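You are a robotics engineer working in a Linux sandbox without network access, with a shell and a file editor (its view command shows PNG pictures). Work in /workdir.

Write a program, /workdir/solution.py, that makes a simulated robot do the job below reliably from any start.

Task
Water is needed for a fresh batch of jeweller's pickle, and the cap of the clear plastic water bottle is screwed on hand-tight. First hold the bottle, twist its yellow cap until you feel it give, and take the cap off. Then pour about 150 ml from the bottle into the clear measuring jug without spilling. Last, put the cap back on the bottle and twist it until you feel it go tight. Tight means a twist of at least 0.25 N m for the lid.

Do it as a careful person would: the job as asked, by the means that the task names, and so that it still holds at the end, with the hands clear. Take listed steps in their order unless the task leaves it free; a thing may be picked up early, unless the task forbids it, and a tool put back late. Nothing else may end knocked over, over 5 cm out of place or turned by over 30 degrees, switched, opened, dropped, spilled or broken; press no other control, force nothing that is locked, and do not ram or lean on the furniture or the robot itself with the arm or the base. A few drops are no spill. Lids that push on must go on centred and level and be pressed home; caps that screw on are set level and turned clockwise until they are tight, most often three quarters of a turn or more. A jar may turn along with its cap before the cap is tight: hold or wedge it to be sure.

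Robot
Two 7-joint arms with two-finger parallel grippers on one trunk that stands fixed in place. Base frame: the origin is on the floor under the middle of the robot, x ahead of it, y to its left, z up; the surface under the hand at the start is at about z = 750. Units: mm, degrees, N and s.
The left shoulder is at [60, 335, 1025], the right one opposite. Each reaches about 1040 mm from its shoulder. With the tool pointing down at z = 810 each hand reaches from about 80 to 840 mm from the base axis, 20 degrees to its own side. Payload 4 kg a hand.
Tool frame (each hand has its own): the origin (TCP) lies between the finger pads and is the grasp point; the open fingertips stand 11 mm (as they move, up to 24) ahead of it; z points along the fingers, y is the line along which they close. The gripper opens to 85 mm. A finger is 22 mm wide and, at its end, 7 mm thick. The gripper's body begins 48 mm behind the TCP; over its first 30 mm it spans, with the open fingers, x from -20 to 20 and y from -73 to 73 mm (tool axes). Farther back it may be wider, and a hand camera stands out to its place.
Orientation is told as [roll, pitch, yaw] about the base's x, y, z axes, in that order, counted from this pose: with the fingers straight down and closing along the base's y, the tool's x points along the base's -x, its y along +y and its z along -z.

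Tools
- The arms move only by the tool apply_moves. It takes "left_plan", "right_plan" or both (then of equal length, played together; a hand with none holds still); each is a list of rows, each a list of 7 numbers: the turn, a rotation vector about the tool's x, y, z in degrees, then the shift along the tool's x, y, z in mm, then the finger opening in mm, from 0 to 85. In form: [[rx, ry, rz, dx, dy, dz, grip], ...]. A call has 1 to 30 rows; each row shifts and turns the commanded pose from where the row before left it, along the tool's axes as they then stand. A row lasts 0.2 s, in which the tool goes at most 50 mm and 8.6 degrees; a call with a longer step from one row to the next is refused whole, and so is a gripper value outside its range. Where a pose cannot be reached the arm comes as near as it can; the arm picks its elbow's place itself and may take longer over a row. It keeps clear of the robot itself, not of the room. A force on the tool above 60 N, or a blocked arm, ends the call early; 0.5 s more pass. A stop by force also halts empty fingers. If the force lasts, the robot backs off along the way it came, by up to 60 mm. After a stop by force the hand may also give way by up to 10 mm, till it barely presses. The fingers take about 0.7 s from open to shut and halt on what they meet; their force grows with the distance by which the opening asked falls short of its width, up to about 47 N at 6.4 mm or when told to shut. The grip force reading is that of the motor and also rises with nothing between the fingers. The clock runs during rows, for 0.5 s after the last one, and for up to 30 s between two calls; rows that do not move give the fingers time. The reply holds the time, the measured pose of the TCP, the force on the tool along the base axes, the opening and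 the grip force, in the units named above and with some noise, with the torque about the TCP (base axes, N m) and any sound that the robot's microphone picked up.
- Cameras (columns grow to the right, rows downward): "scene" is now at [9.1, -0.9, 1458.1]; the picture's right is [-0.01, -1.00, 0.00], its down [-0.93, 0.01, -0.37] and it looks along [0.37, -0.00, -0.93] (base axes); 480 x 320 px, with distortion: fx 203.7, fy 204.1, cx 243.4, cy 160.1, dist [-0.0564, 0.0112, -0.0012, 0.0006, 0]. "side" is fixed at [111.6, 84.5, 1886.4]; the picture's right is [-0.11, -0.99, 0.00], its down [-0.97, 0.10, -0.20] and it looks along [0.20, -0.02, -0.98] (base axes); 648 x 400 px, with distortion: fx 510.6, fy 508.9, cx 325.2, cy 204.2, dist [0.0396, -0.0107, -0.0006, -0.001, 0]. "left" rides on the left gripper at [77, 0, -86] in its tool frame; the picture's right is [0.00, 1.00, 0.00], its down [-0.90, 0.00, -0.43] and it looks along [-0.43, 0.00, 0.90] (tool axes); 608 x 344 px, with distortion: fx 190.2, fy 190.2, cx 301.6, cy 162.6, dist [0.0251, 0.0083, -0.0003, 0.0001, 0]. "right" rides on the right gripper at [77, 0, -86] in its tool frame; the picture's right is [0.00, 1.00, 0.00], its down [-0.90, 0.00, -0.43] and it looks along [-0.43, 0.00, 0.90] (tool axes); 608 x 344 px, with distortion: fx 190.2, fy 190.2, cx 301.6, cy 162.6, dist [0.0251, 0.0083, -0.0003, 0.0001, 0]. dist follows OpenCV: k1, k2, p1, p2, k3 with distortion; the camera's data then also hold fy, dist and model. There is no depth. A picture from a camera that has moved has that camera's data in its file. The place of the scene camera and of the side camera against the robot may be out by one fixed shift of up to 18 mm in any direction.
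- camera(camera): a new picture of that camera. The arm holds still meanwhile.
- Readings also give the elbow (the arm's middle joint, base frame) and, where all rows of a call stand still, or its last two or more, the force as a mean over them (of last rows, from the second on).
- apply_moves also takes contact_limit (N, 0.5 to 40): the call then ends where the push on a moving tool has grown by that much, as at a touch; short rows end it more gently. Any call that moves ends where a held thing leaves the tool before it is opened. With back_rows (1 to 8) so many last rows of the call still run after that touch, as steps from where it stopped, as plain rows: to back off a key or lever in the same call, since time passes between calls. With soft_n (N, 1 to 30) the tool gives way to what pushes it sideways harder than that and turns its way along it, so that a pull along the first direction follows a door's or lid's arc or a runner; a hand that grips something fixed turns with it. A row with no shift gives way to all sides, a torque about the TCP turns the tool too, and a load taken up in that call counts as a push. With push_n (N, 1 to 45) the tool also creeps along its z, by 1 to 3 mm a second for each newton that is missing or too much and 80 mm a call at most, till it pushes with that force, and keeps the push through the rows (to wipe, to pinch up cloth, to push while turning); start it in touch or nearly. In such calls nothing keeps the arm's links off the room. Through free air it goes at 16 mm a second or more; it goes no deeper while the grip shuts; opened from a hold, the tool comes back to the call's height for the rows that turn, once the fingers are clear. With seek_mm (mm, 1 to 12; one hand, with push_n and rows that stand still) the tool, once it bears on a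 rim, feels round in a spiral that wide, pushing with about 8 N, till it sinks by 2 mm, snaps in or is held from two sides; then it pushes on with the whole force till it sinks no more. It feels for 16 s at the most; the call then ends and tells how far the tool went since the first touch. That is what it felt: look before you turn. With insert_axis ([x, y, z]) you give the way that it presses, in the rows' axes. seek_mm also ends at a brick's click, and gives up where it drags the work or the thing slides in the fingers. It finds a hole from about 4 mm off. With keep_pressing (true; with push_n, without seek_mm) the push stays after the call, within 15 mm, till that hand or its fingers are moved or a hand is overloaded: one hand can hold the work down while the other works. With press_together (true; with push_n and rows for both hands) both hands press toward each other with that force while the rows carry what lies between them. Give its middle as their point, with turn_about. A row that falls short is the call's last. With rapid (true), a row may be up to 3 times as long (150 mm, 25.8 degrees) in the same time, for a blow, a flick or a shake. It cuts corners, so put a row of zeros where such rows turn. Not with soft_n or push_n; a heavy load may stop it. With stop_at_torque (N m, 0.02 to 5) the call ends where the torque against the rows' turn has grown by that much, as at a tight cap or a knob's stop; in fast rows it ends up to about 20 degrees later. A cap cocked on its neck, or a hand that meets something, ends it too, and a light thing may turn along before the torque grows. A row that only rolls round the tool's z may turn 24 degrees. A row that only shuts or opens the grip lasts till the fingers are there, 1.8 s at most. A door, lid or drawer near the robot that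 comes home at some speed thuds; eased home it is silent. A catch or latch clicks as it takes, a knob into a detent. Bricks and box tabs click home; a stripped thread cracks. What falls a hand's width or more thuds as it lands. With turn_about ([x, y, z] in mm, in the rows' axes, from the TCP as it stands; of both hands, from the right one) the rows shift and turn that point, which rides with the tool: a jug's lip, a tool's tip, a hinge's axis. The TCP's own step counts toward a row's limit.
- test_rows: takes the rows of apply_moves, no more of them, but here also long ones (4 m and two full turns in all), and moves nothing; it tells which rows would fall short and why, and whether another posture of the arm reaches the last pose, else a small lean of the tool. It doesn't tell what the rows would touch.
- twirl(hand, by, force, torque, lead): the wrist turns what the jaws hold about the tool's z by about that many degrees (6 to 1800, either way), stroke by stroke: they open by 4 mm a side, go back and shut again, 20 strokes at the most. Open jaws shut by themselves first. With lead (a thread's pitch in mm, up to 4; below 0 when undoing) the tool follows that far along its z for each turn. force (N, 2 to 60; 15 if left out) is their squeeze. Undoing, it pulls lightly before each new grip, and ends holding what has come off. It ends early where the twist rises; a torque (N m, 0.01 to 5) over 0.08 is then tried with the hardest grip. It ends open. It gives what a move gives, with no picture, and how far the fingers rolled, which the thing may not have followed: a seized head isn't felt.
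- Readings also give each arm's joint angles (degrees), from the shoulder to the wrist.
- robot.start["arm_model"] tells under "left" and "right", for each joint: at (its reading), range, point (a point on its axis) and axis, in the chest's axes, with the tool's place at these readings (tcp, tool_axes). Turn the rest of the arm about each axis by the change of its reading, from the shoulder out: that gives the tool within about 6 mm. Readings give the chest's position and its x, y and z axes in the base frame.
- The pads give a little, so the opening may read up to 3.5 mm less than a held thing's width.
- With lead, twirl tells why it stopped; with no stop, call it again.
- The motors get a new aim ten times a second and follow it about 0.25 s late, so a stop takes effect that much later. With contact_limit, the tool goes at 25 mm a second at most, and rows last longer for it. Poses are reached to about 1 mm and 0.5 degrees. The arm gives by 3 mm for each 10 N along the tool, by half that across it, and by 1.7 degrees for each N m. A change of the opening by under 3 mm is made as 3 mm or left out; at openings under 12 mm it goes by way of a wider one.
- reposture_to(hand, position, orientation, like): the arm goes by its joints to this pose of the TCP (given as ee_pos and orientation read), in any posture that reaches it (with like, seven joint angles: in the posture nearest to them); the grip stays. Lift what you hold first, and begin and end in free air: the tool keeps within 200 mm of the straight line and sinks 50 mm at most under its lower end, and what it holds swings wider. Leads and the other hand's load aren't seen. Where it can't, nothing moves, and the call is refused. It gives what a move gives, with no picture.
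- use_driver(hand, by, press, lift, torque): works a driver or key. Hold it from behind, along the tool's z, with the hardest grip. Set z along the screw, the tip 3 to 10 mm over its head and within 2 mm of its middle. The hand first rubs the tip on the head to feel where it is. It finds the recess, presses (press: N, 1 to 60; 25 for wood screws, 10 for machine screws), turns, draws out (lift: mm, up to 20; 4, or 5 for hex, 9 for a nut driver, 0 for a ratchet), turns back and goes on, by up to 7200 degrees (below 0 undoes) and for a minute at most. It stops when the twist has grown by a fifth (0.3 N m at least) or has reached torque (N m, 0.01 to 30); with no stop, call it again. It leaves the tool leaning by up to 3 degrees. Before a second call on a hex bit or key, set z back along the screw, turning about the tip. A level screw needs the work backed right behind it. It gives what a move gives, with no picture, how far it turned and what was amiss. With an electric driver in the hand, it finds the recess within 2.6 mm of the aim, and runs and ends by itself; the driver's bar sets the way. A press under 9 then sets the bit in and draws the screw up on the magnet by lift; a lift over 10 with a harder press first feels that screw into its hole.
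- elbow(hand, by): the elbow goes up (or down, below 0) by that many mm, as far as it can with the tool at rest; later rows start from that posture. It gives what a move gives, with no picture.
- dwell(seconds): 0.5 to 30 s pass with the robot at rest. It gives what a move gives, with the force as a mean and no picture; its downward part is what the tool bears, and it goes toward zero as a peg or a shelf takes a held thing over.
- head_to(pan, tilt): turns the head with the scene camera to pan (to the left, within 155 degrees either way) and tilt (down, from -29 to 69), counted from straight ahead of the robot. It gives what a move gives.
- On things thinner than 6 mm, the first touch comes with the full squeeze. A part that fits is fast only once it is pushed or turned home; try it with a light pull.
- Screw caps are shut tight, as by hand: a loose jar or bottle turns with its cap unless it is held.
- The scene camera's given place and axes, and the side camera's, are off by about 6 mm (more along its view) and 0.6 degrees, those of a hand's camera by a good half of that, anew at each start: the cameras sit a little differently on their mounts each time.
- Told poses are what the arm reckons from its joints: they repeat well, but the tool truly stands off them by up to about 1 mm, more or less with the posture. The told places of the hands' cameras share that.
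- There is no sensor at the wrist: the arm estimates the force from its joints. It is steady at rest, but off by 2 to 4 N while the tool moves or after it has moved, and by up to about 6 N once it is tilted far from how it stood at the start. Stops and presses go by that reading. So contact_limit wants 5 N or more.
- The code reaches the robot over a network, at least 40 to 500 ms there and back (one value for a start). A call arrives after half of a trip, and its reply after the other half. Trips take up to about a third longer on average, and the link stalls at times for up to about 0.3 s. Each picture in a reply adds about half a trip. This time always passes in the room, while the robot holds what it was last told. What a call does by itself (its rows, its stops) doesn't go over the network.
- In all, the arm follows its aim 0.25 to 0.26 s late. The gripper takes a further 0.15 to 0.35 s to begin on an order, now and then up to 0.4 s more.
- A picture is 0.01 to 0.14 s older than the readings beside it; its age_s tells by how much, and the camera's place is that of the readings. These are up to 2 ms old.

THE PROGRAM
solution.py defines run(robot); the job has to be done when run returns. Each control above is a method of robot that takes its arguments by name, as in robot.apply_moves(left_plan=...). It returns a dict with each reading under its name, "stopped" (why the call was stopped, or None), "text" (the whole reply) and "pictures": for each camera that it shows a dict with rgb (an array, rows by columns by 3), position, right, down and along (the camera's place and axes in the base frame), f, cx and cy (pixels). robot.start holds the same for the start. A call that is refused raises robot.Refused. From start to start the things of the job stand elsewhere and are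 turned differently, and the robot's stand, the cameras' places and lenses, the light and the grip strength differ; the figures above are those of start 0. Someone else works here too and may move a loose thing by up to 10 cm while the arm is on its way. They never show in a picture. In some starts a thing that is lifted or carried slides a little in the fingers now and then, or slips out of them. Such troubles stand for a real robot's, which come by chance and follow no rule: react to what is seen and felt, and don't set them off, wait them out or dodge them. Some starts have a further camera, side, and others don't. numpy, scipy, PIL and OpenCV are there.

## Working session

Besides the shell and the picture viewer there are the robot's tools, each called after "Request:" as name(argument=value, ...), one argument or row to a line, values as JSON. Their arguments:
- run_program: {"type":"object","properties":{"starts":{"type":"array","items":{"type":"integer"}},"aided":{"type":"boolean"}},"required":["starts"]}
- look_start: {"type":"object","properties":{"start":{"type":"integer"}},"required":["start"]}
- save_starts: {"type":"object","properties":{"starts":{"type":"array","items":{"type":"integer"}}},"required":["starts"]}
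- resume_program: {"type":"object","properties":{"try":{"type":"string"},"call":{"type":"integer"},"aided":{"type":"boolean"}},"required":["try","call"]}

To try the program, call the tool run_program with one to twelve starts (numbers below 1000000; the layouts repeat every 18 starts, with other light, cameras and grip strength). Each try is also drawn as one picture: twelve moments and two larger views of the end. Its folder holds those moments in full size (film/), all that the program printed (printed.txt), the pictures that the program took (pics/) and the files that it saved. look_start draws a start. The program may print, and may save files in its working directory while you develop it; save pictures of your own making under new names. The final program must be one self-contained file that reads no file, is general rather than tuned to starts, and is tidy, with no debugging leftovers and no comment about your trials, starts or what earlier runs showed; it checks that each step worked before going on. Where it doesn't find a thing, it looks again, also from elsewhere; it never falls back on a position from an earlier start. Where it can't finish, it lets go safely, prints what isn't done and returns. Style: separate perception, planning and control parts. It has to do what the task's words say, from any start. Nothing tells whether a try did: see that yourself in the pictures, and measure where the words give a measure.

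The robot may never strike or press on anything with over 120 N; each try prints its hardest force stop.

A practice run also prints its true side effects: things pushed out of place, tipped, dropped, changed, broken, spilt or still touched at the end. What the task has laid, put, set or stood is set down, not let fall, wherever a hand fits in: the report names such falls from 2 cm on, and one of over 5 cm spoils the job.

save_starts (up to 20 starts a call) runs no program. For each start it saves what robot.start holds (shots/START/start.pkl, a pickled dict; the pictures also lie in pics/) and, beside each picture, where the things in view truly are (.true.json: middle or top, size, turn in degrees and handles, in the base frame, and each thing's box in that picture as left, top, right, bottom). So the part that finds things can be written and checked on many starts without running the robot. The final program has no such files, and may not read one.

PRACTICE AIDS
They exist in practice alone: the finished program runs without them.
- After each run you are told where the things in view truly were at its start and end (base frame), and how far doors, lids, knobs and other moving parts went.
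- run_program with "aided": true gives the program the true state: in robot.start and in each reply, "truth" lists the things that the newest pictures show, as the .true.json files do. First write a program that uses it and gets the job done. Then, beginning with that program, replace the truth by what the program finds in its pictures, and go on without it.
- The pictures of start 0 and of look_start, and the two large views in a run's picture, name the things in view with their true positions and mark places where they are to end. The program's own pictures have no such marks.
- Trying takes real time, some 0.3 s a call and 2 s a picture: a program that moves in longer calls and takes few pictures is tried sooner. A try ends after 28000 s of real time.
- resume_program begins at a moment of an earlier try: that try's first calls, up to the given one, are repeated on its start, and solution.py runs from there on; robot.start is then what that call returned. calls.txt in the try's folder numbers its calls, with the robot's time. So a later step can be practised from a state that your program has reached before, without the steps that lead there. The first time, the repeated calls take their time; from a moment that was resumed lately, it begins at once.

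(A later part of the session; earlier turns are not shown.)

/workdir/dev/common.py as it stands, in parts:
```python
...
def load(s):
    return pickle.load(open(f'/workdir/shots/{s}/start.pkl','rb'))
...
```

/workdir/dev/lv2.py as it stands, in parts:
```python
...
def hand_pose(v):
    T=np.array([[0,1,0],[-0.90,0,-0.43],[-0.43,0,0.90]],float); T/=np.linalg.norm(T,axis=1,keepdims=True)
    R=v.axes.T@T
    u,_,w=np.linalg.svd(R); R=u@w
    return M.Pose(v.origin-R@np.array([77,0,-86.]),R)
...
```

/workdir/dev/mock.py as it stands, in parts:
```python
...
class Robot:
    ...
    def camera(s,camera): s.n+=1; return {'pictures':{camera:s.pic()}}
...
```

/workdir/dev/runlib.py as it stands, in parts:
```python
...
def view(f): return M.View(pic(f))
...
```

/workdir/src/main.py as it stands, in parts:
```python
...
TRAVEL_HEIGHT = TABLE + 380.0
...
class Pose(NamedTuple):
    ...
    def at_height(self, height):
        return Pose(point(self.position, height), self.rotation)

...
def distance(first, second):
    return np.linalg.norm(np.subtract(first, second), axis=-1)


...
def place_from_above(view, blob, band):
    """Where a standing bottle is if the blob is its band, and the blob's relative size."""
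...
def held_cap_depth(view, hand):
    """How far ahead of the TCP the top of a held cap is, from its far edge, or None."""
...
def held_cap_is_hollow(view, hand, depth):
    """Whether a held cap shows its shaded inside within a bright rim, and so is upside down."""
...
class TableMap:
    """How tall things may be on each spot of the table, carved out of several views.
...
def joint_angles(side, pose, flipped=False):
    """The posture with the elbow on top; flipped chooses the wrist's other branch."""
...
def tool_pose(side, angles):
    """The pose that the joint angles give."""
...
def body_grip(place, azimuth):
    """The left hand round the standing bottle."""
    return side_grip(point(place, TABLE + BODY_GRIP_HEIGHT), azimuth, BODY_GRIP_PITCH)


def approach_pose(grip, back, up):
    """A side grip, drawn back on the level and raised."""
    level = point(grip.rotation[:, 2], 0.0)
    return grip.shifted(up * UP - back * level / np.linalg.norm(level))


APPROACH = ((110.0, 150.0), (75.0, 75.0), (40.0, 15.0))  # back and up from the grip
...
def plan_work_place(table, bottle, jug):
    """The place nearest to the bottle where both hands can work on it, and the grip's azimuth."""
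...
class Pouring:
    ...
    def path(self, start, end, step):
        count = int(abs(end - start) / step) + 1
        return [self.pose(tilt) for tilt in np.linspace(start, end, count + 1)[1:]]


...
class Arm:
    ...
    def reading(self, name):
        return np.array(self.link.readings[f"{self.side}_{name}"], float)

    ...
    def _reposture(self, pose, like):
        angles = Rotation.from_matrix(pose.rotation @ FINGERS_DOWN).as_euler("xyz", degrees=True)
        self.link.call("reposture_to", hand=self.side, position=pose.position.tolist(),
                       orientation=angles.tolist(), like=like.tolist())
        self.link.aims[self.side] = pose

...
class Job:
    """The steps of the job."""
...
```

```bash
cd /workdir; cat > /tmp/tail.py <<'E'

def _run(robot):
    np.set_printoptions(precision=0,suppress=True,linewidth=150)
    job = Job(robot); L = job.left
    try:
        print({k:[j.get('range') for j in v] if isinstance(v,list) else v for k,v in robot.start['arm_model']['left'].items()})
    except Exception as e: print('no model', e)
    place = np.array([212., 148.])
    def tr(pose, like, tag):
        try:
            L._reposture(pose, like); print(tag, 'ok', L.reading('joint angles'), L.pose.position, 'like', like); return True
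        except Trouble as t:
            print(tag, 'REFUSED', pose.position, like, str(t)[-60:]); return False
    home, q0 = L.pose, L.reading('joint angles')
    print(q0, home.position)
    for az in (-90., -85., -95.):
        pose = approach_pose(body_grip(place, az), *APPROACH[0]).at_height(TRAVEL_HEIGHT)
        goal = joint_angles('left', pose, True)
        if tr(pose, goal, 'direct %g' % az):
            tr(home, q0, 'home'); continue
        ok = False
        for share in (0.3, 0.7, 0.6, 0.8, 0.9):
            like = q0 + share * (goal - q0); stage = tool_pose('left', like)
            if tr(stage.at_height(max(stage.position[2], TRAVEL_HEIGHT)), like, 'stage %g' % share):
                if tr(pose, goal, 'goal'): break
        for share in (0.7, 0.3):
            like = q0 + share * (goal - q0); stage = tool_pose('left', like)
            tr(stage.at_height(max(stage.position[2], TRAVEL_HEIGHT)), like, 'back %g' % share)
        tr(home, q0, 'home')
E
cat src/main.py src/devtail.py /tmp/tail.py > solution.py; python3 - <<'E'
import pickle,glob
f=sorted(glob.glob('/workdir/shots/*/start.pkl'))[0]
s=pickle.load(open(f,'rb'))
print(s['arm_model']['left'])
E
```

```text
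{'at': [0.57, 10.6, 25.05, 77.88, -4.42, 92.49, -156.14], 'range': [[-175.0, 175.0], [-126.0, 126.0], [-175.0, 175.0], [2.0, 145.0], [-175.0, 175.0], [-117.0, 117.0], [-175.0, 175.0]], 'point': [[60.0, 330.0, -128.4], [60.1, 335.4, 0.0], [98.8, 341.4, 206.8], [140.1, 335.2, 413.1], [333.1, 413.8, 421.6], [429.9, 456.5, 426.2], [429.9, 456.5, 258.8]], 'axis': [[0.0, 0.0, -1.0], [0.01, 1.0, 0.0], [0.1839, -0.0018, 0.9829], [-0.4072, 0.91, 0.0779], [0.9133, 0.4049, 0.0434], [-0.4054, 0.9142, 0.0009], [-0.0005, 0.0008, -1.0]], 'slides': [False, False, False, False, False, False, False], 'tcp': [429.8, 456.6, 116.7], 'tool_axes': [[-1.0, -0.0009, 0.0005], [-0.0009, 1.0, 0.0008], [-0.0005, 0.0008, -1.0]]}
```

Request:
resume_program(
  try="023_start1059",
  call=12,
)

```text
start 1059: the program ran to its end; ended at 109 s after 6 calls; force stops 0; side effects: none; picture: runs/024_start1059/film.png
truly, at the start (base frame, mm): water bottle middle [212.0, 148.0, 856.0], turned -155.0 degrees; measuring jug middle [271.0, -121.0, 822.0], turned -69.0 degrees; lid middle [212.0, 148.0, 960.0], turned -155.0 degrees; lilac case lid middle [522.0, 104.0, 822.0], turned to -0.0 degrees (shut 0.0, open 105.0); steel heat shield middle [539.0, -45.0, 785.0], turned 90.0 degrees; butane can middle [430.0, 400.0, 833.0], turned 90.0 degrees; lilac case middle [521.0, 104.0, 784.0], turned 90.0 degrees; third hand swivel middle [640.0, -71.0, 818.0], turned to 0.0 degrees (shut -80.0, open 80.0); quench bowl middle [555.0, -175.0, 773.0], turned 90.0 degrees; third hand arm middle [660.0, -101.0, 818.0], turned to 0.0 degrees (shut -25.0, open 50.0); torch igniter button middle [665.0, 275.0, 897.0], slid to -0.0 (shut 0.0, open 5.0); third hand jaw middle [670.0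, -139.0, 826.0], turned to -0.0 degrees (shut 0.0, open 10.0); torch gas knob middle [665.0, 300.0, 875.0], turned to 0.0 degrees (shut 0.0, open 120.0); third hand stand middle [640.0, -71.0, 781.0], turned 90.0 degrees; flux brush middle [484.0, -289.0, 753.0], turned 94.0 degrees
truly, at the end (base frame, mm): water bottle middle [212.0, 148.0, 856.0], turned -155.0 degrees; measuring jug middle [271.0, -121.0, 822.0], turned -69.0 degrees; lid middle [212.0, 148.0, 960.0], turned -155.0 degrees; flux brush middle [484.0, -289.0, 753.0], turned 94.0 degrees; brush pot middle [510.0, -430.0, 792.0], turned 90.0 degrees; lilac case lid middle [522.0, 104.0, 822.0], turned to -0.0 degrees (shut 0.0, open 105.0); flux dish middle [570.0, -300.0, 760.0], turned 90.0 degrees; quench bowl middle [555.0, -175.0, 773.0], turned 90.0 degrees; butane can middle [430.0, 400.0, 833.0], turned 90.0 degrees
truly, parts that move: lilac case lid turns from 0 (shut) to 105 (open) degrees: -0 at the start, -0 to -0 on the way, -0 at the end; third hand swivel turns from -80 (shut) to 80 (open) degrees: 0 at the start, 0 to 0 on the way, 0 at the end; third hand arm turns from -25 (shut) to 50 (open) degrees: 0 at the start, 0 to 0 on the way, 0 at the end; torch igniter button slides from 0 (shut) to 5 (open) mm: -0 at the start, -0 to -0 on the way, -0 at the end; third hand jaw turns from 0 (shut) to 10 (open) degrees: -0 at the start, -0 to -0 on the way, -0 at the end; torch gas knob turns from 0 (shut) to 120 (open) degrees: 0 at the start, 0 to 0 on the way, 0 at the end
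no model 'float' object has no attribute 'get'
[ 46. -11.  -1. 100.  -0.  90. -64.] [ 221.  156. 1130.]
direct -90 ok [ -53.    8.    4.  129.  145. -111.  -23.] [ 212.  258. 1130.] like [ -56.    8.    0.  129.  145. -111.  -24.]
home ok [ 44. -11.  -2. 100.  -0.  90. -64.] [ 221.  156. 1130.] like [ 46. -11.  -1. 100.  -0.  90. -64.]
direct -85 ok [ -60.    6.    3.  132.  147. -111.  -22.] [ 202.  258. 1130.] like [ -62.    6.    0.  132.  146. -111.  -23.]
home ok [ 46. -11.  -0. 100.  -0.  90. -64.] [ 221.  156. 1130.] like [ 46. -11.  -1. 100.  -0.  90. -64.]
direct -95 ok [ -50.   10.    0.  126.  144. -111.  -25.] [ 222.  258. 1130.] like [ -50.   10.    0.  126.  144. -111.  -25.]
home ok [ 48. -10.   1. 100.   0.  90. -64.] [ 221.  156. 1130.] like [ 46. -11.  -1. 100.  -0.  90. -64.]
```

```bash
cd /workdir/dev; ls ../runs/023_start1059/pics; cat lv2.py | head -40; cat > /tmp/p.py <<'E'
import sys; sys.path.insert(0,'/workdir/dev')
from lv2 import *
import main as M
np.set_printoptions(precision=0,suppress=True,linewidth=150)
d='/workdir/runs/023_start1059/pics/'
views=[view(f) for f in sorted(glob.glob(d+'*.png'))]
bottle=np.array([212.,148.]); jug=np.array([271-16*np.cos(np.radians(-69)),-121-16*np.sin(np.radians(-69))])
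t=M.TableMap(views,bottle)
pl=M.plan_work_place(t,bottle,jug); print(pl)
g=M.body_grip(*pl)
for b,u in M.APPROACH+((0,0),): print(M.joint_angles('left',M.approach_pose(g,b,u),True))
print(M.joint_angles('left',M.approach_pose(g,*M.APPROACH[0]).at_height(M.TRAVEL_HEIGHT),True))
E
python3 /tmp/p.py
```

```text
000_left.json
000_left.png
000_right.json
000_right.png
000_scene.json
000_scene.png
000_side.json
000_side.png
002_scene.json
002_scene.png
005_right.json
005_right.png
007_right.json
007_right.png
008_scene.json
008_scene.png
011_left.json
011_left.png
014_left.json
014_left.png
import sys,glob,os,numpy as np,cv2
from runlib import *
from scipy import ndimage
M.note=lambda *a:None
def hand_pose(v):
    T=np.array([[0,1,0],[-0.90,0,-0.43],[-0.43,0,0.90]],float); T/=np.linalg.norm(T,axis=1,keepdims=True)
    R=v.axes.T@T
    u,_,w=np.linalg.svd(R); R=u@w
    return M.Pose(v.origin-R@np.array([77,0,-86.]),R)
def get(run,n):
    f=glob.glob('/workdir/runs/*start%s/pics/%03d_left.png'%(run,n))[-1]
    v=view(f); p=hand_pose(v); foot=p.to_base(M.FOOT_IN_TOOL); off=M.band_offset(v,M.RING,foot)
    return v,p,foot,off
if __name__=='__main__':
    ims=[];ims2=[]
    for a in sys.argv[1:]:
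        run,n=a.split(':'); v,p,foot,off=get(run,int(n)); foot=foot+off
        lv,c=M.water_level(v,foot)
        box=(225,130,385,300); sc=2
        im=show(v.rgb,sc,'%s %.0f ml %.3f'%(a,M.volume_below(lv),c),box)
        t=v.water_tint[box[1]:box[3],box[0]:box[2]]; t=t-np.median(t)
        t=cv2.resize(np.clip(128+t*700,0,255).astype(np.uint8),None,fx=sc,fy=sc,interpolation=cv2.INTER_CUBIC); t=np.dstack([t]*3).copy()
        away=foot-v.origin
        arc=M.heading(np.degrees(np.arctan2(away[1],away[0]))+np.arange(-120,121,20.))
        rad=np.interp(lv,M.INSIDE_HEIGHTS,M.INSIDE_RADII)
        for q in v.project(foot+lv*M.UP+rad*arc):
            for i in (im,t): cv2.circle(i,(int((q[0]+.5-box[0])*sc),int((q[1]+.5-box[1])*sc)),1,(255,0,0),-1)
        ims.append(im); ims2.append(t)
    tile(ims+ims2,len(ims))
(array([212., 148.]), np.float64(-110.0))
[-34.  32.   0. 123. 146. -95. -14.]
[-31.  43.   0. 130. 142. -80.  -4.]
[-27.  54.   0. 133. 135. -70.   6.]
[-21.  58.   0. 138. 126. -65.  13.]
[ -34.   17.    0.  116.  142. -113.  -27.]
```

```bash
cd /workdir; sed -i 's/for az in (-90., -85., -95.)/for az in (-110., -115., -105.)/' /tmp/tail.py; cat src/main.py src/devtail.py /tmp/tail.py > solution.py
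```

```text
(no output)
```

Request:
resume_program(
  try="023_start1059",
  call=12,
)

```text
start 1059: the program ran to its end; ended at 79 s after 6 calls; force stops 0; side effects: none; picture: runs/025_start1059/film.png
truly, at the start (base frame, mm): water bottle middle [212.0, 148.0, 856.0], turned -155.0 degrees; measuring jug middle [271.0, -121.0, 822.0], turned -69.0 degrees; lid middle [212.0, 148.0, 960.0], turned -155.0 degrees; lilac case lid middle [522.0, 104.0, 822.0], turned to -0.0 degrees (shut 0.0, open 105.0); steel heat shield middle [539.0, -45.0, 785.0], turned 90.0 degrees; butane can middle [430.0, 400.0, 833.0], turned 90.0 degrees; lilac case middle [521.0, 104.0, 784.0], turned 90.0 degrees; third hand swivel middle [640.0, -71.0, 818.0], turned to 0.0 degrees (shut -80.0, open 80.0); quench bowl middle [555.0, -175.0, 773.0], turned 90.0 degrees; third hand arm middle [660.0, -101.0, 818.0], turned to 0.0 degrees (shut -25.0, open 50.0); torch igniter button middle [665.0, 275.0, 897.0], slid to -0.0 (shut 0.0, open 5.0); third hand jaw middle [670.0, -139.0, 826.0], turned to -0.0 degrees (shut 0.0, open 10.0); torch gas knob middle [665.0, 300.0, 875.0], turned to 0.0 degrees (shut 0.0, open 120.0); third hand stand middle [640.0, -71.0, 781.0], turned 90.0 degrees; flux brush middle [484.0, -289.0, 753.0], turned 94.0 degrees
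truly, at the end (base frame, mm): water bottle middle [212.0, 148.0, 856.0], turned -155.0 degrees; measuring jug middle [271.0, -121.0, 822.0], turned -69.0 degrees; lid middle [212.0, 148.0, 960.0], turned -155.0 degrees; flux brush middle [484.0, -289.0, 753.0], turned 94.0 degrees; butane can middle [430.0, 400.0, 833.0], turned 90.0 degrees; brush pot middle [510.0, -430.0, 792.0], turned 90.0 degrees; flux dish middle [570.0, -300.0, 760.0], turned 90.0 degrees; quench bowl middle [555.0, -175.0, 773.0], turned 90.0 degrees; lilac case lid middle [522.0, 104.0, 822.0], turned to -0.0 degrees (shut 0.0, open 105.0)
truly, parts that move: lilac case lid turns from 0 (shut) to 105 (open) degrees: -0 at the start, -0 to -0 on the way, -0 at the end; third hand swivel turns from -80 (shut) to 80 (open) degrees: 0 at the start, 0 to 0 on the way, 0 at the end; third hand arm turns from -25 (shut) to 50 (open) degrees: 0 at the start, 0 to 0 on the way, 0 at the end; torch igniter button slides from 0 (shut) to 5 (open) mm: -0 at the start, -0 to -0 on the way, -0 at the end; third hand jaw turns from 0 (shut) to 10 (open) degrees: -0 at the start, -0 to -0 on the way, -0 at the end; torch gas knob turns from 0 (shut) to 120 (open) degrees: 0 at the start, 0 to 0 on the way, 0 at the end
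no model 'float' object has no attribute 'get'
[ 46. -11.  -1. 100.  -0.  90. -64.] [ 221.  156. 1130.]
direct -110 ok [ -35.   17.    0.  116.  143. -113.  -27.] [ 250.  252. 1130.] like [ -34.   17.    0.  116.  142. -113.  -27.]
home ok [ 44. -11.  -2. 100.  -0.  90. -64.] [ 221.  156. 1130.] like [ 46. -11.  -1. 100.  -0.  90. -64.]
direct -115 ok [ -29.   20.    2.  112.  143. -115.  -27.] [ 258.  248. 1130.] like [ -30.   20.    0.  113.  142. -114.  -28.]
home REFUSED [ 221.  156. 1130.] [ 46. -11.  -1. 100.  -0.  90. -64.] t refused reposture_to: it found no way there; nothing moved
direct -105 ok [ -39.   15.    0.  119.  143. -112.  -26.] [ 240.  254. 1130.] like [ -39.   15.    0.  120.  143. -112.  -27.]
home REFUSED [ 221.  156. 1130.] [ 46. -11.  -1. 100.  -0.  90. -64.] t refused reposture_to: it found no way there; nothing moved
```

```bash
cd /workdir; cat > /tmp/tail.py <<'E'

def _run(robot):
    np.set_printoptions(precision=0,suppress=True,linewidth=150)
    job = Job(robot); L = job.left
    place = np.array([212., 148.])
    def tr(pose, like, tag):
        try:
            L._reposture(pose, like); print(tag, 'ok', L.reading('joint angles'), L.pose.position); return True
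        except Trouble as t:
            print(tag, 'REFUSED', pose.position, like); return False
    home, q0 = L.pose, L.reading('joint angles')
    pose = approach_pose(body_grip(place, -115.), *APPROACH[0]).at_height(TRAVEL_HEIGHT)
    goal = joint_angles('left', pose, True)
    def stage(share):
        like = q0 + share * (goal - q0); st = tool_pose('left', like)
        return tr(st.at_height(max(st.position[2], TRAVEL_HEIGHT)), like, 'stage %g' % share)
    for _ in range(2):
        if tr(pose, goal, 'direct'): break
    for s in (0.3, 0.7, 0.7, 0.6, 0.5, 0.6, 0.7, 0.8, 0.9, 1.0, 0.0, 0.0, 0.5, 0.0, 0.3, 0.7, 0.3, 0.8, 0.3, 1.0, 0.3):
        stage(s)
E
cat src/main.py src/devtail.py /tmp/tail.py > solution.py
```

```text
(no output)
```

Request:
resume_program(
  try="023_start1059",
  call=12,
)

```text
start 1059: the program ran to its end; ended at 128 s after 22 calls; force stops 0; side effects: none; picture: runs/026_start1059/film.png
truly, at the start (base frame, mm): water bottle middle [212.0, 148.0, 856.0], turned -155.0 degrees; measuring jug middle [271.0, -121.0, 822.0], turned -69.0 degrees; lid middle [212.0, 148.0, 960.0], turned -155.0 degrees; lilac case lid middle [522.0, 104.0, 822.0], turned to -0.0 degrees (shut 0.0, open 105.0); steel heat shield middle [539.0, -45.0, 785.0], turned 90.0 degrees; butane can middle [430.0, 400.0, 833.0], turned 90.0 degrees; lilac case middle [521.0, 104.0, 784.0], turned 90.0 degrees; third hand swivel middle [640.0, -71.0, 818.0], turned to 0.0 degrees (shut -80.0, open 80.0); quench bowl middle [555.0, -175.0, 773.0], turned 90.0 degrees; third hand arm middle [660.0, -101.0, 818.0], turned to 0.0 degrees (shut -25.0, open 50.0); torch igniter button middle [665.0, 275.0, 897.0], slid to -0.0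 (shut 0.0, open 5.0); third hand jaw middle [670.0, -139.0, 826.0], turned to -0.0 degrees (shut 0.0, open 10.0); torch gas knob middle [665.0, 300.0, 875.0], turned to 0.0 degrees (shut 0.0, open 120.0); third hand stand middle [640.0, -71.0, 781.0], turned 90.0 degrees; flux brush middle [484.0, -289.0, 753.0], turned 94.0 degrees
truly, at the end (base frame, mm): water bottle middle [212.0, 148.0, 856.0], turned -155.0 degrees; measuring jug middle [271.0, -121.0, 822.0], turned -69.0 degrees; flux brush middle [484.0, -289.0, 753.0], turned 94.0 degrees; brush pot middle [510.0, -430.0, 792.0], turned 90.0 degrees; butane blowtorch middle [665.0, 260.0, 821.0], turned 90.0 degrees; lilac case lid middle [522.0, 104.0, 822.0], turned to -0.0 degrees (shut 0.0, open 105.0); flux dish middle [570.0, -300.0, 760.0], turned 90.0 degrees; quench bowl middle [555.0, -175.0, 773.0], turned 90.0 degrees
truly, parts that move: lilac case lid turns from 0 (shut) to 105 (open) degrees: -0 at the start, -0 to -0 on the way, -0 at the end; third hand swivel turns from -80 (shut) to 80 (open) degrees: 0 at the start, 0 to 0 on the way, 0 at the end; third hand arm turns from -25 (shut) to 50 (open) degrees: 0 at the start, 0 to 0 on the way, 0 at the end; torch igniter button slides from 0 (shut) to 5 (open) mm: -0 at the start, -0 to -0 on the way, -0 at the end; third hand jaw turns from 0 (shut) to 10 (open) degrees: -0 at the start, -0 to -0 on the way, -0 at the end; torch gas knob turns from 0 (shut) to 120 (open) degrees: 0 at the start, 0 to 0 on the way, 0 at the end
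direct ok [ -30.   20.    0.  112.  143. -115.  -28.] [ 259.  247. 1130.]
stage 0.3 ok [ 12.  -1. -11. 104.  42.  28. -53.] [ 592.  208. 1212.]
stage 0.7 ok [ -8.  11.  -0. 109. 100. -53. -39.] [ 579.  150. 1157.]
stage 0.7 ok [ -7.  11.  -0. 109. 100. -53. -39.] [ 579.  149. 1157.]
stage 0.6 ok [ -2.   8.  -2. 108.  86. -32. -43.] [ 640.  159. 1209.]
stage 0.5 ok [  3.   5.  -5. 106.  74. -12. -48.] [ 662.  182. 1244.]
stage 0.6 ok [ -2.   8.  -3. 108.  85. -32. -42.] [ 640.  159. 1210.]
stage 0.7 ok [ -8.  11.  -1. 109. 100. -53. -39.] [ 579.  149. 1156.]
stage 0.8 ok [-14.  12.   2. 108. 115. -76. -38.] [ 484.  162. 1130.]
stage 0.9 ok [-20.  14.   3. 108. 128. -99. -36.] [ 369.  197. 1130.]
stage 1 ok [ -30.   19.    1.  112.  143. -115.  -27.] [ 258.  248. 1130.]
stage 0 REFUSED [ 222.  159. 1131.] [ 46. -11.  -1. 100.  -0.  90. -64.]
stage 0 REFUSED [ 222.  159. 1131.] [ 46. -11.  -1. 100.  -0.  90. -64.]
stage 0.5 ok [  1.   5.  -7. 106.  70. -12. -44.] [ 662.  181. 1243.]
stage 0 ok [ 44. -11.  -2. 100.  -0.  90. -63.] [ 222.  158. 1131.]
stage 0.3 ok [ 29.  -2.   6. 104.  42.  29. -52.] [ 593.  208. 1212.]
stage 0.7 ok [ -6.  11.   2. 109.  99. -54. -38.] [ 579.  150. 1156.]
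stage 0.3 ok [ 12.  -2. -10. 104.  41.  28. -51.] [ 592.  208. 1212.]
stage 0.8 ok [-13.  12.   3. 108. 114. -76. -38.] [ 484.  163. 1130.]
stage 0.3 ok [ 11.  -1. -12. 103.  40.  28. -51.] [ 592.  208. 1213.]
stage 1 ok [ -30.   20.   -0.  112.  143. -114.  -28.] [ 259.  247. 1130.]
stage 0.3 ok [ 12.  -1. -10. 104.  41.  28. -51.] [ 593.  209. 1212.]
```

```bash
cd /workdir; cat > /tmp/tail.py <<'E'

def _run(robot):
    np.set_printoptions(precision=1,suppress=True,linewidth=150)
    job = Job(robot); L = job.left
    print(L.reading('joint angles'), L.pose.position, L.reading('orientation'))
    q0 = np.array([46., -11, -1, 100, 0, 90, -64])
    best=[]
    for az in np.arange(-115.,-54.,5.):
        pose = approach_pose(body_grip((212.,148.), az), *APPROACH[0]).at_height(TRAVEL_HEIGHT)
        goal = joint_angles('left', pose, True)
        best.append((distance(tool_pose('left', q0+0.3*(goal-q0)).position, L.pose.position), az))
    print(best)
    az=min(best)[1]
    pose = approach_pose(body_grip((212.,148.), az), *APPROACH[0]).at_height(TRAVEL_HEIGHT)
    goal = joint_angles('left', pose, True)
    def tr(pose, like, tag):
        try:
            L._reposture(pose, like); print(tag, 'ok', L.reading('joint angles'), L.pose.position); return True
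        except Trouble as t:
            print(tag, 'REFUSED', pose.position, like); return False
    def stage(share):
        like = q0 + share * (goal - q0); st = tool_pose('left', like)
        return tr(st.at_height(max(st.position[2], TRAVEL_HEIGHT)), like, 'stage %g' % share)
    for s in (0.7, 0.7, 0.5, 0.6, 0.7, 0.8, 0.9, 1.0):
        stage(s)
E
cat src/main.py src/devtail.py /tmp/tail.py > solution.py
```

```text
(no output)
```

Request:
resume_program(
  try="023_start1059",
  call=13,
)

```text
start 1059: the program ran to its end; ended at 57 s after 8 calls; force stops 0; side effects: none; picture: runs/027_start1059/film.png
truly, at the start (base frame, mm): water bottle middle [212.0, 148.0, 856.0], turned -155.0 degrees; measuring jug middle [271.0, -121.0, 822.0], turned -69.0 degrees; lid middle [212.0, 148.0, 960.0], turned -155.0 degrees; lilac case lid middle [522.0, 104.0, 822.0], turned to -0.0 degrees (shut 0.0, open 105.0); steel heat shield middle [539.0, -45.0, 785.0], turned 90.0 degrees; butane can middle [430.0, 400.0, 833.0], turned 90.0 degrees; lilac case middle [521.0, 104.0, 784.0], turned 90.0 degrees; third hand swivel middle [640.0, -71.0, 818.0], turned to 0.0 degrees (shut -80.0, open 80.0); quench bowl middle [555.0, -175.0, 773.0], turned 90.0 degrees; third hand arm middle [660.0, -101.0, 818.0], turned to 0.0 degrees (shut -25.0, open 50.0); torch igniter button middle [665.0, 275.0, 897.0], slid to -0.0 (shut 0.0, open 5.0); third hand jaw middle [670.0, -139.0, 826.0], turned to -0.0 degrees (shut 0.0, open 10.0); torch gas knob middle [665.0, 300.0, 875.0], turned to 0.0 degrees (shut 0.0, open 120.0); third hand stand middle [640.0, -71.0, 781.0], turned 90.0 degrees; flux brush middle [484.0, -289.0, 753.0],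 turned 94.0 degrees
truly, at the end (base frame, mm): water bottle middle [212.0, 148.0, 856.0], turned -155.0 degrees; measuring jug middle [271.0, -121.0, 822.0], turned -69.0 degrees; lid middle [212.0, 148.0, 960.0], turned -155.0 degrees; flux brush middle [484.0, -289.0, 753.0], turned 94.0 degrees; butane can middle [430.0, 400.0, 833.0], turned 90.0 degrees; brush pot middle [510.0, -430.0, 792.0], turned 90.0 degrees; flux dish middle [570.0, -300.0, 760.0], turned 90.0 degrees; quench bowl middle [555.0, -175.0, 773.0], turned 90.0 degrees; lilac case lid middle [522.0, 104.0, 822.0], turned to -0.0 degrees (shut 0.0, open 105.0)
truly, parts that move: lilac case lid turns from 0 (shut) to 105 (open) degrees: -0 at the start, -0 to -0 on the way, -0 at the end; third hand swivel turns from -80 (shut) to 80 (open) degrees: 0 at the start, 0 to 0 on the way, 0 at the end; third hand arm turns from -25 (shut) to 50 (open) degrees: 0 at the start, 0 to 0 on the way, 0 at the end; torch igniter button slides from 0 (shut) to 5 (open) mm: -0 at the start, -0 to -0 on the way, -0 at the end; third hand jaw turns from 0 (shut) to 10 (open) degrees: -0 at the start, -0 to -0 on the way, -0 at the end; torch gas knob turns from 0 (shut) to 120 (open) degrees: 0 at the start, 0 to 0 on the way, 0 at the end
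[ 30.2  -2.5   8.1 105.3  42.9  29.1 -52.7] [ 588.4  225.9 1207. ] [   1.5   57.1 -177.3]
[(np.float64(22.59039483866129), np.float64(-115.0)), (np.float64(6.143310463158499), np.float64(-110.0)), (np.float64(14.905861110190347), np.float64(-105.0)), (np.float64(32.96555371201984), np.float64(-100.0)), (np.float64(51.676967357437434), np.float64(-95.0)), (np.float64(70.98248072691207), np.float64(-90.0)), (np.float64(91.08046308606448), np.float64(-85.0)), (np.float64(112.27638366111931), np.float64(-80.0)), (np.float64(134.96689948659318), np.float64(-75.0)), (np.float64(159.6115041322283), np.float64(-70.0)), (np.float64(186.65154392796438), np.float64(-65.0)), (np.float64(216.34702888147436), np.float64(-60.0)), (np.float64(248.54438038104502), np.float64(-55.0))]
stage 0.7 ok [ -9.8   8.8   0.9 111.4  99.5 -52.7 -37.9] [ 575.   179.1 1151.9]
stage 0.7 ok [ -9.8   8.8   0.9 111.3  99.6 -52.7 -38. ] [ 575.1  178.8 1152.1]
stage 0.5 ok [  1.    3.3  -4.9 107.9  72.4 -11.8 -46.3] [ 656.2  207.5 1239.5]
stage 0.6 ok [ -4.2   6.   -2.  109.7  85.6 -31.9 -41.7] [ 635.   188.6 1204.3]
stage 0.7 ok [ -9.9   9.    0.8 111.3  99.4 -52.8 -38. ] [ 575.4  178.2 1151.9]
stage 0.8 ok [-15.7   9.8   3.4 110.4 114.8 -75.1 -38.3] [ 479.6  185.8 1130.1]
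stage 0.9 ok [-24.9  11.5   2.3 110.6 127.7 -97.7 -36. ] [ 363.3  211.1 1130.5]
stage 1 ok [ -34.5   17.5    0.5  115.9  142.7 -113.5  -27.1] [ 249.9  251.5 1130.2]
```

```bash
cd /workdir/dev; cat > /tmp/q.py <<'E'
import sys; sys.path.insert(0,'/workdir/dev')
from lv2 import *
import json
M.note=lambda *a:None
rows=[];deps=[]
for d in sorted(glob.glob('/workdir/runs/0[12][0-9]_*')):
    if int(os.path.basename(d)[:3])<17: continue
    fs=sorted(glob.glob(d+'/pics/*_right.png'),key=lambda f:int(os.path.basename(f).split('_')[0]))
    prev=[]
    for f in fs:
        n=int(os.path.basename(f).split('_')[0])
        if n<60: continue
        v=view(f); p=hand_pose(v)
        if abs(p.position[2]-1050)<5: prev.append((n,v))
        if p.position[2]<800:
            dep=M.held_cap_depth(v,p)
            deps.append((d[-4:],n,None if dep is None else round(p.position[2]-750-dep,1), dep is not None and bool(M.held_cap_is_hollow(v,p,dep))))
            out=[]
            for k,w in prev[-2:]:
                c=[(M.distance(M.place_from_above(w,b,M.LOOSE_CAP)[0],p.position[:2]),M.place_from_above(w,b,M.LOOSE_CAP)[1],b) for b in w.yellow_blobs]
                dist,size,b=min(c,key=lambda t:t[0])
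                out.append('%d: d%.0f size %.2f'%(k,dist,size))
            print(deps[-1],out)
E
python3 /tmp/q.py
```

```text
('1008', 144, np.float64(8.0), False) ['134: d2 size 1.00', '137: d1 size 1.04']
('1009', 144, np.float64(11.7), False) ['134: d3 size 1.02', '137: d3 size 1.06']
('1009', 164, np.float64(11.3), False) ['154: d3 size 1.03', '157: d3 size 1.06']
('1009', 185, np.float64(14.0), True) ['176: d3 size 1.10', '179: d4 size 1.08']
('1010', 166, np.float64(7.6), False) ['156: d9 size 1.00', '159: d10 size 1.04']
('1011', 128, np.float64(12.5), False) ['119: d7 size 0.99', '121: d6 size 1.04']
('1012', 131, np.float64(11.9), False) ['122: d4 size 1.02', '124: d3 size 1.06']
('1012', 163, np.float64(12.3), False) ['154: d3 size 1.02', '156: d2 size 1.06']
('1013', 141, np.float64(11.1), False) ['132: d5 size 1.02', '134: d5 size 1.07']
('1014', 150, np.float64(4.0), False) ['140: d4 size 1.03', '143: d9 size 1.05']
('1015', 129, np.float64(8.0), False) ['119: d6 size 0.99', '122: d7 size 1.05']
('1016', 152, np.float64(8.6), False) ['143: d2 size 1.02', '145: d4 size 1.04']
('1017', 237, np.float64(11.3), False) ['228: d2 size 0.97', '230: d1 size 0.99']
('1018', 142, np.float64(9.5), False) ['133: d5 size 1.01', '135: d4 size 1.05']
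('1019', 146, np.float64(10.6), False) ['137: d4 size 1.06', '139: d4 size 1.11']
('1020', 154, np.float64(9.0), False) ['144: d1 size 1.01', '147: d1 size 1.06']
('1021', 190, np.float64(4.4), False) ['181: d2 size 1.00', '183: d5 size 1.02']
('1023', 162, np.float64(5.0), False) ['153: d7 size 0.99', '156: d7 size 1.02']
('1024', 176, np.float64(9.4), False) ['167: d5 size 1.02', '169: d5 size 1.07']
('1025', 188, np.float64(3.8), False) ['179: d6 size 1.00', '181: d5 size 1.04']
('1026', 183, np.float64(10.8), False) ['174: d4 size 1.00', '176: d5 size 1.03']
('1027', 145, np.float64(10.9), False) ['135: d3 size 1.02', '138: d5 size 1.05']
('1028', 139, np.float64(9.4), False) ['129: d2 size 0.96', '132: d2 size 1.02']
('1029', 126, np.float64(15.0), False) ['116: d6 size 0.99', '119: d5 size 1.03']
('1030', 170, np.float64(9.4), False) ['161: d2 size 1.01', '163: d1 size 1.04']
('1031', 141, np.float64(8.5), False) ['132: d3 size 0.99', '134: d3 size 1.04']
('1031', 163, np.float64(6.8), False) ['154: d3 size 0.99', '157: d3 size 0.94']
('1032', 186, np.float64(13.8), False) ['177: d4 size 1.03', '179: d4 size 1.06']
('1033', 167, np.float64(8.6), False) ['157: d4 size 1.02', '160: d5 size 1.05']
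('1034', 191, np.float64(10.0), False) ['182: d5 size 1.04', '184: d4 size 1.06']
('1035', 147, np.float64(12.9), False) ['138: d3 size 0.99', '140: d2 size 1.03']
('1036', 174, np.float64(6.4), False) ['164: d2 size 1.00', '167: d1 size 1.05']
('1036', 199, np.float64(7.0), False) ['190: d2 size 1.01', '192: d1 size 1.05']
('1037', 144, np.float64(11.2), False) ['135: d4 size 1.00', '137: d3 size 1.06']
('1038', 164, np.float64(13.2), True) ['155: d1 size 1.09', '158: d2 size 1.08']
('1039', 140, np.float64(13.6), False) ['130: d2 size 1.03', '133: d2 size 1.06']
('1041', 132, np.float64(5.6), False) ['123: d4 size 1.00', '125: d3 size 1.03']
('1042', 148, np.float64(7.7), False) ['139: d3 size 1.02', '141: d3 size 1.05']
('1043', 146, np.float64(8.5), False) ['137: d2 size 1.00', '139: d3 size 1.04']
('1044', 157, np.float64(7.0), False) ['147: d2 size 0.98', '150: d3 size 1.02']
('1045', 144, np.float64(11.4), False) ['134: d5 size 0.96', '137: d6 size 1.01']
('1049', 125, np.float64(13.3), False) ['116: d2 size 1.00', '118: d1 size 1.05']
('1050', 185, np.float64(10.1), False) ['176: d4 size 1.00', '178: d3 size 1.02']
('1051', 165, np.float64(11.1), False) ['156: d2 size 0.99', '158: d3 size 1.03']
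('1052', 150, np.float64(5.1), False) ['141: d8 size 0.98', '143: d9 size 1.02']
('1053', 187, np.float64(8.7), False) ['178: d4 size 0.99', '180: d3 size 1.01']
('1054', 172, np.float64(8.5), False) ['162: d4 size 0.99', '165: d3 size 1.03']
('1056', 128, np.float64(8.8), False) ['118: d5 size 0.95', '121: d4 size 0.99']
('1057', 130, np.float64(11.3), False) ['121: d3 size 1.01', '123: d3 size 1.04']
('1060', 145, np.float64(7.0), False) ['135: d1 size 0.97', '138: d3 size 1.01']
('1046', 127, np.float64(11.6), False) ['117: d1 size 0.97', '120: d2 size 1.02']
('1047', 166, np.float64(14.6), False) ['157: d1 size 1.01', '159: d2 size 1.06']
('1048', 172, np.float64(8.3), False) ['163: d1 size 1.00', '165: d2 size 1.04']
('1061', 197, np.float64(20.8), False) ['187: d4 size 0.81', '190: d2 size 0.88']
('1062', 158, np.float64(15.0), False) ['148: d7 size 0.99', '151: d6 size 1.03']
('1063', 184, np.float64(11.9), False) ['175: d1 size 1.01', '177: d1 size 1.05']
('1069', 181, np.float64(9.8), False) ['172: d4 size 1.00', '174: d4 size 1.04']
('1071', 186, np.float64(12.1), False) ['177: d4 size 0.98', '179: d3 size 1.01']
('1073', 147, np.float64(0.4), False) ['138: d3 size 0.98', '140: d1 size 1.01']
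('1075', 128, np.float64(9.0), False) ['118: d2 size 1.02', '121: d2 size 1.04']
```

```bash
cd /workdir; sed -n 52,70p runs/023_start1062/calls.txt | tr '\n' ';'; cat > /tmp/tail.py <<'E'

def _run(robot):
    s = robot.start
    print({k: v for k, v in s.items() if k.startswith('right_') or k in ('stopped', 'clock')})
    print(s.get('text', '')[-300:])
    r = robot.camera(camera='right')
    print([o for o in r.get('truth') or [] if o['name'] == 'lid'])
E
cat src/main.py src/devtail.py /tmp/tail.py > solution.py
```

```text
52 120.2 s apply_moves;53 124.4 s apply_moves;54 125.7 s apply_moves;55 128.6 s apply_moves;56 130.3 s apply_moves;57 131.4 s apply_moves;58 135.5 s apply_moves;59 135.7 s camera;60 138.1 s apply_moves;61 144.6 s apply_moves;62 148.9 s apply_moves;63 152.5 s apply_moves;64 153.8 s apply_moves;65 157.4 s apply_moves;66 161.3 s reposture_to;67 163.0 s apply_moves;68 163.2 s camera;69 163.6 s camera;70 165.0 s apply_moves;
```

Request:
resume_program(
  try="023_start1061",
  call=62,
  aided=true,
)

```text
start 1061: the program ran to its end; ended at 137 s after 1 calls; force stops 0; side effects: water is still touched; water/cap is still touched; picture: runs/028_start1061/film.png
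truly, at the start (base frame, mm): water bottle middle [392.0, 223.0, 856.0], turned -104.0 degrees; measuring jug middle [376.0, -318.0, 822.0], turned -94.0 degrees; lid middle [392.0, 223.0, 960.0], turned -104.0 degrees; butane can middle [404.0, 400.0, 833.0], turned 90.0 degrees; torch igniter button middle [665.0, 275.0, 897.0], slid to -0.0 (shut 0.0, open 5.0); torch gas knob middle [665.0, 300.0, 875.0], turned to 0.0 degrees (shut 0.0, open 120.0); lilac case lid middle [522.0, 104.0, 822.0], turned to -0.0 degrees (shut 0.0, open 105.0); steel heat shield middle [539.0, -45.0, 785.0], turned 90.0 degrees
truly, at the end (base frame, mm): water bottle middle [372.0, 192.0, 857.0], turned -105.0 degrees; measuring jug middle [376.0, -318.0, 822.0], turned -94.0 degrees; lid middle [362.0, 44.0, 766.0], turned -146.0 degrees; steel heat shield middle [539.0, -45.0, 785.0], turned 90.0 degrees; lilac case lid middle [522.0, 104.0, 822.0], turned to -0.0 degrees (shut 0.0, open 105.0); lilac case middle [521.0, 104.0, 784.0], turned 90.0 degrees; butane can middle [404.0, 400.0, 833.0], turned 90.0 degrees; quench bowl middle [555.0, -175.0, 773.0], turned 90.0 degrees; third hand swivel middle [640.0, -71.0, 818.0], turned to 0.0 degrees (shut -80.0, open 80.0); third hand stand middle [640.0, -71.0, 781.0], turned 90.0 degrees; torch igniter button middle [665.0, 275.0, 897.0], slid to -0.0 (shut 0.0, open 5.0); butane blowtorch middle [665.0, 260.0, 821.0], turned 90.0 degrees; torch gas knob middle [665.0, 300.0, 875.0], turned to 0.0 degrees (shut 0.0, open 120.0); third hand arm middle [660.0, -101.0, 818.0], turned to 0.0 degrees (shut -25.0, open 50.0); ring cone middle [424.0, 500.0, 789.0], turned 90.0 degrees; flux brush middle [484.0, -289.0, 753.0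], turned 94.0 degrees
truly, parts that move: torch igniter button slides from 0 (shut) to 5 (open) mm: -0 at the start, -0 to -0 on the way, -0 at the end; torch gas knob turns from 0 (shut) to 120 (open) degrees: 0 at the start, 0 to 0 on the way, 0 at the end; lilac case lid turns from 0 (shut) to 105 (open) degrees: -0 at the start, -0 to -0 on the way, -0 at the end; third hand jaw turns from 0 (shut) to 10 (open) degrees: -0 at the start, -0 to -0 on the way, -0 at the end; third hand arm turns from -25 (shut) to 50 (open) degrees: 0 at the start, 0 to 0 on the way, 0 at the end; third hand swivel turns from -80 (shut) to 80 (open) degrees: 0 at the start, 0 to 0 on the way, 0 at the end; lamp button slides from 0 (shut) to 3 (open) mm: -0 at the start, -0 to -0 on the way, -0 at the end
{'stopped': 'stopped in row 18 (right hand): the held thing left the tool; the commanded pose is now the measured one', 'clock': 137.2, 'right_ee_pos': [364.6, 34.5, 805.5], 'right_orientation': [1.1, 0.0, -55.9], 'right_contact_force': [0.4, 0.3, 11.9], 'right_moment': [-0.18, -0.03, -0.12], 'right_width': 0.0, 'right_grip_force': 35.5, 'right_joint angles': [61.0, 39.3, 16.5, 100.8, -15.5, 41.0, 87.7], 'right_elbow': [195.0, -99.1, 1349.1]}
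 joints allow a turn about the tool's z of: [310.0, -150.0]
chest position: [-0.3, -0.0, 1024.8]
chest axes: [[1.0, 0.0, 0.0002], [0.0, 1.0, 0.0], [-0.0002, 0.0, 1.0]]
head pan, tilt: [0.0, 61.9]
stopped in row 18 (right hand): the held thing left the tool; the commanded pose is now the measured one
[{'name': 'lid', 'centre': [361.0, 44.0, 766.0], 'size': [32.0, 32.0, 13.0], 'yaw': -146.0, 'tilt': 90, 'foot_top_z': [746.0, 785.0]}]
```

```bash
cd /workdir; ls runs/*/log.txt | tail -20 | tr '\n' ' '; for f in runs/018_start1008/log.txt runs/018_start1009/log.txt runs/018_start1012/log.txt runs/018_start1015/log.txt runs/022_start1055/log.txt; do echo $f; grep -A4 "cap rest" $f | head -6 | cut -c1-150; done
```

```text
runs/015_start9/log.txt runs/016_start9/log.txt runs/017_start11/log.txt runs/018_start1008/log.txt runs/018_start1009/log.txt runs/018_start1010/log.txt runs/018_start1011/log.txt runs/018_start1012/log.txt runs/018_start1013/log.txt runs/018_start1014/log.txt runs/018_start1015/log.txt runs/018_start1016/log.txt runs/018_start1017/log.txt runs/018_start1018/log.txt runs/018_start1019/log.txt runs/024_start1059/log.txt runs/025_start1059/log.txt runs/026_start1059/log.txt runs/027_start1059/log.txt runs/028_start1061/log.txt runs/018_start1008/log.txt
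      # cap rest [433.1 35.1 773.0]
61 R apply30  t=140 p 434.1 34.4 794.7 o -0.1 -0.5 -12.4 F 1.7 0.6 0.4 M -0.03 -0.02 0.2 w 31.2 q 50 45 9 90 -8 46 130 | M 0.55 w 58.4
62 R apply14 contact=6 t=144 p 434.1 35 773.5 o -0.1 -0.4 -12.4 F 3.1 0.5 -0.4 M -0.14 0.34 -0.07 w 31.2 q 49 47 8 90 -8 43 130 | M 0.54 w 58.4
      >> stopped in row 14 (right hand): the force on the tool changed by as much as was asked; the commanded pose now lies on the row's line, as far 
63 R apply1  t=145 p 434.1 35.1 773.5 o -0.1 -0.4 -12.4 F 3.4 0.8 -1 M -0.15 0.33 -0.08 w 46 q 49 47 8 90 -8 43 130 | M 0.55 w 58.4
runs/018_start1009/log.txt
      # cap rest [256.4 -33.3 773.0]
61 R apply30  t=135 p 257.7 -32.3 794.1 o 0.2 0 -54.2 F 1.6 -1.8 1.5 M 0.2 0.21 0.06 w 31.7 q 66 31 13 123 -15 27 84 | M -0.37 w 59.9
62 R apply14 contact=6 t=138 p 257 -32 773.7 o 0.2 0 -54.2 F 0.4 -0.5 2.1 M 0.06 0.04 0.2 w 31.7 q 64 34 11 124 -16 23 85 | M -0.39 w 59.9
      >> stopped in row 12 (right hand): the force on the tool changed by as much as was asked; the commanded pose now lies on the row's line, as far 
63 R apply1  t=140 p 257 -32.1 773.7 o 0.2 0 -54.2 F 0.4 -0.6 1.8 M 0.05 0.02 0.19 w 46.4 q 64 34 11 124 -16 23 85 | M -0.37 w 59.9
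runs/018_start1012/log.txt
      # cap rest [354.7 125.4 773.0]
49 R apply30  t=115 p 354.4 125 794.1 o -0.2 0 -86.7 F -3.3 -1.4 -0.3 M 0.13 -0.61 0.06 w 31.2 q 71 48 25 85 -24 52 55 | M 0.32 w 59.6
50 R apply14 contact=6 t=118 p 354.8 125.1 773.7 o -0.2 0 -86.7 F -2.7 -1.7 -0.6 M 0.13 -0.38 -0.06 w 31.2 q 70 50 24 86 -24 49 55 | M 0.33 w 59.6
      >> stopped in row 14 (right hand): the force on the tool changed by as much as was asked; the commanded pose now lies on the row's line, as far 
51 R apply1  t=120 p 354.8 125.1 773.6 o -0.2 0 -86.7 F -2.4 -1.6 -1.1 M 0.15 -0.37 -0.05 w 46 q 70 50 24 86 -24 49 55 | M 0.31 w 59.6
--
runs/018_start1015/log.txt
      # cap rest [293.4 48.4 773.0]
46 R apply30  t=122 p 293.9 48.2 805.8 o 0 0 -48.4 F -0.1 -0.4 0.6 M 0.07 -0.1 0.08 w 31.6 q 72 38 21 106 -20 40 92 | M -0.02 w 58.3
47 R apply1  t=123 p 294.1 48.8 794.5 o 0 0 -48.4 F -0.9 0 0.4 M -0.06 -0.22 0.01 w 31.6 q 73 39 22 106 -22 39 93 | M -0.03 w 58.3
48 R apply14 contact=6 t=126 p 294.2 48.7 773.3 o 0 0 -48.4 F -0.9 0.4 1 M -0.09 -0.24 -0.03 w 31.6 q 72 41 20 107 -22 36 94 | M -0.04 w 58.3
      >> stopped in row 13 (right hand): the force on the tool changed by as much as was asked; the commanded pose now lies on the row's line, as far 
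runs/022_start1055/log.txtgrep: runs/022_start1055/log.txt: No such file or directory
```

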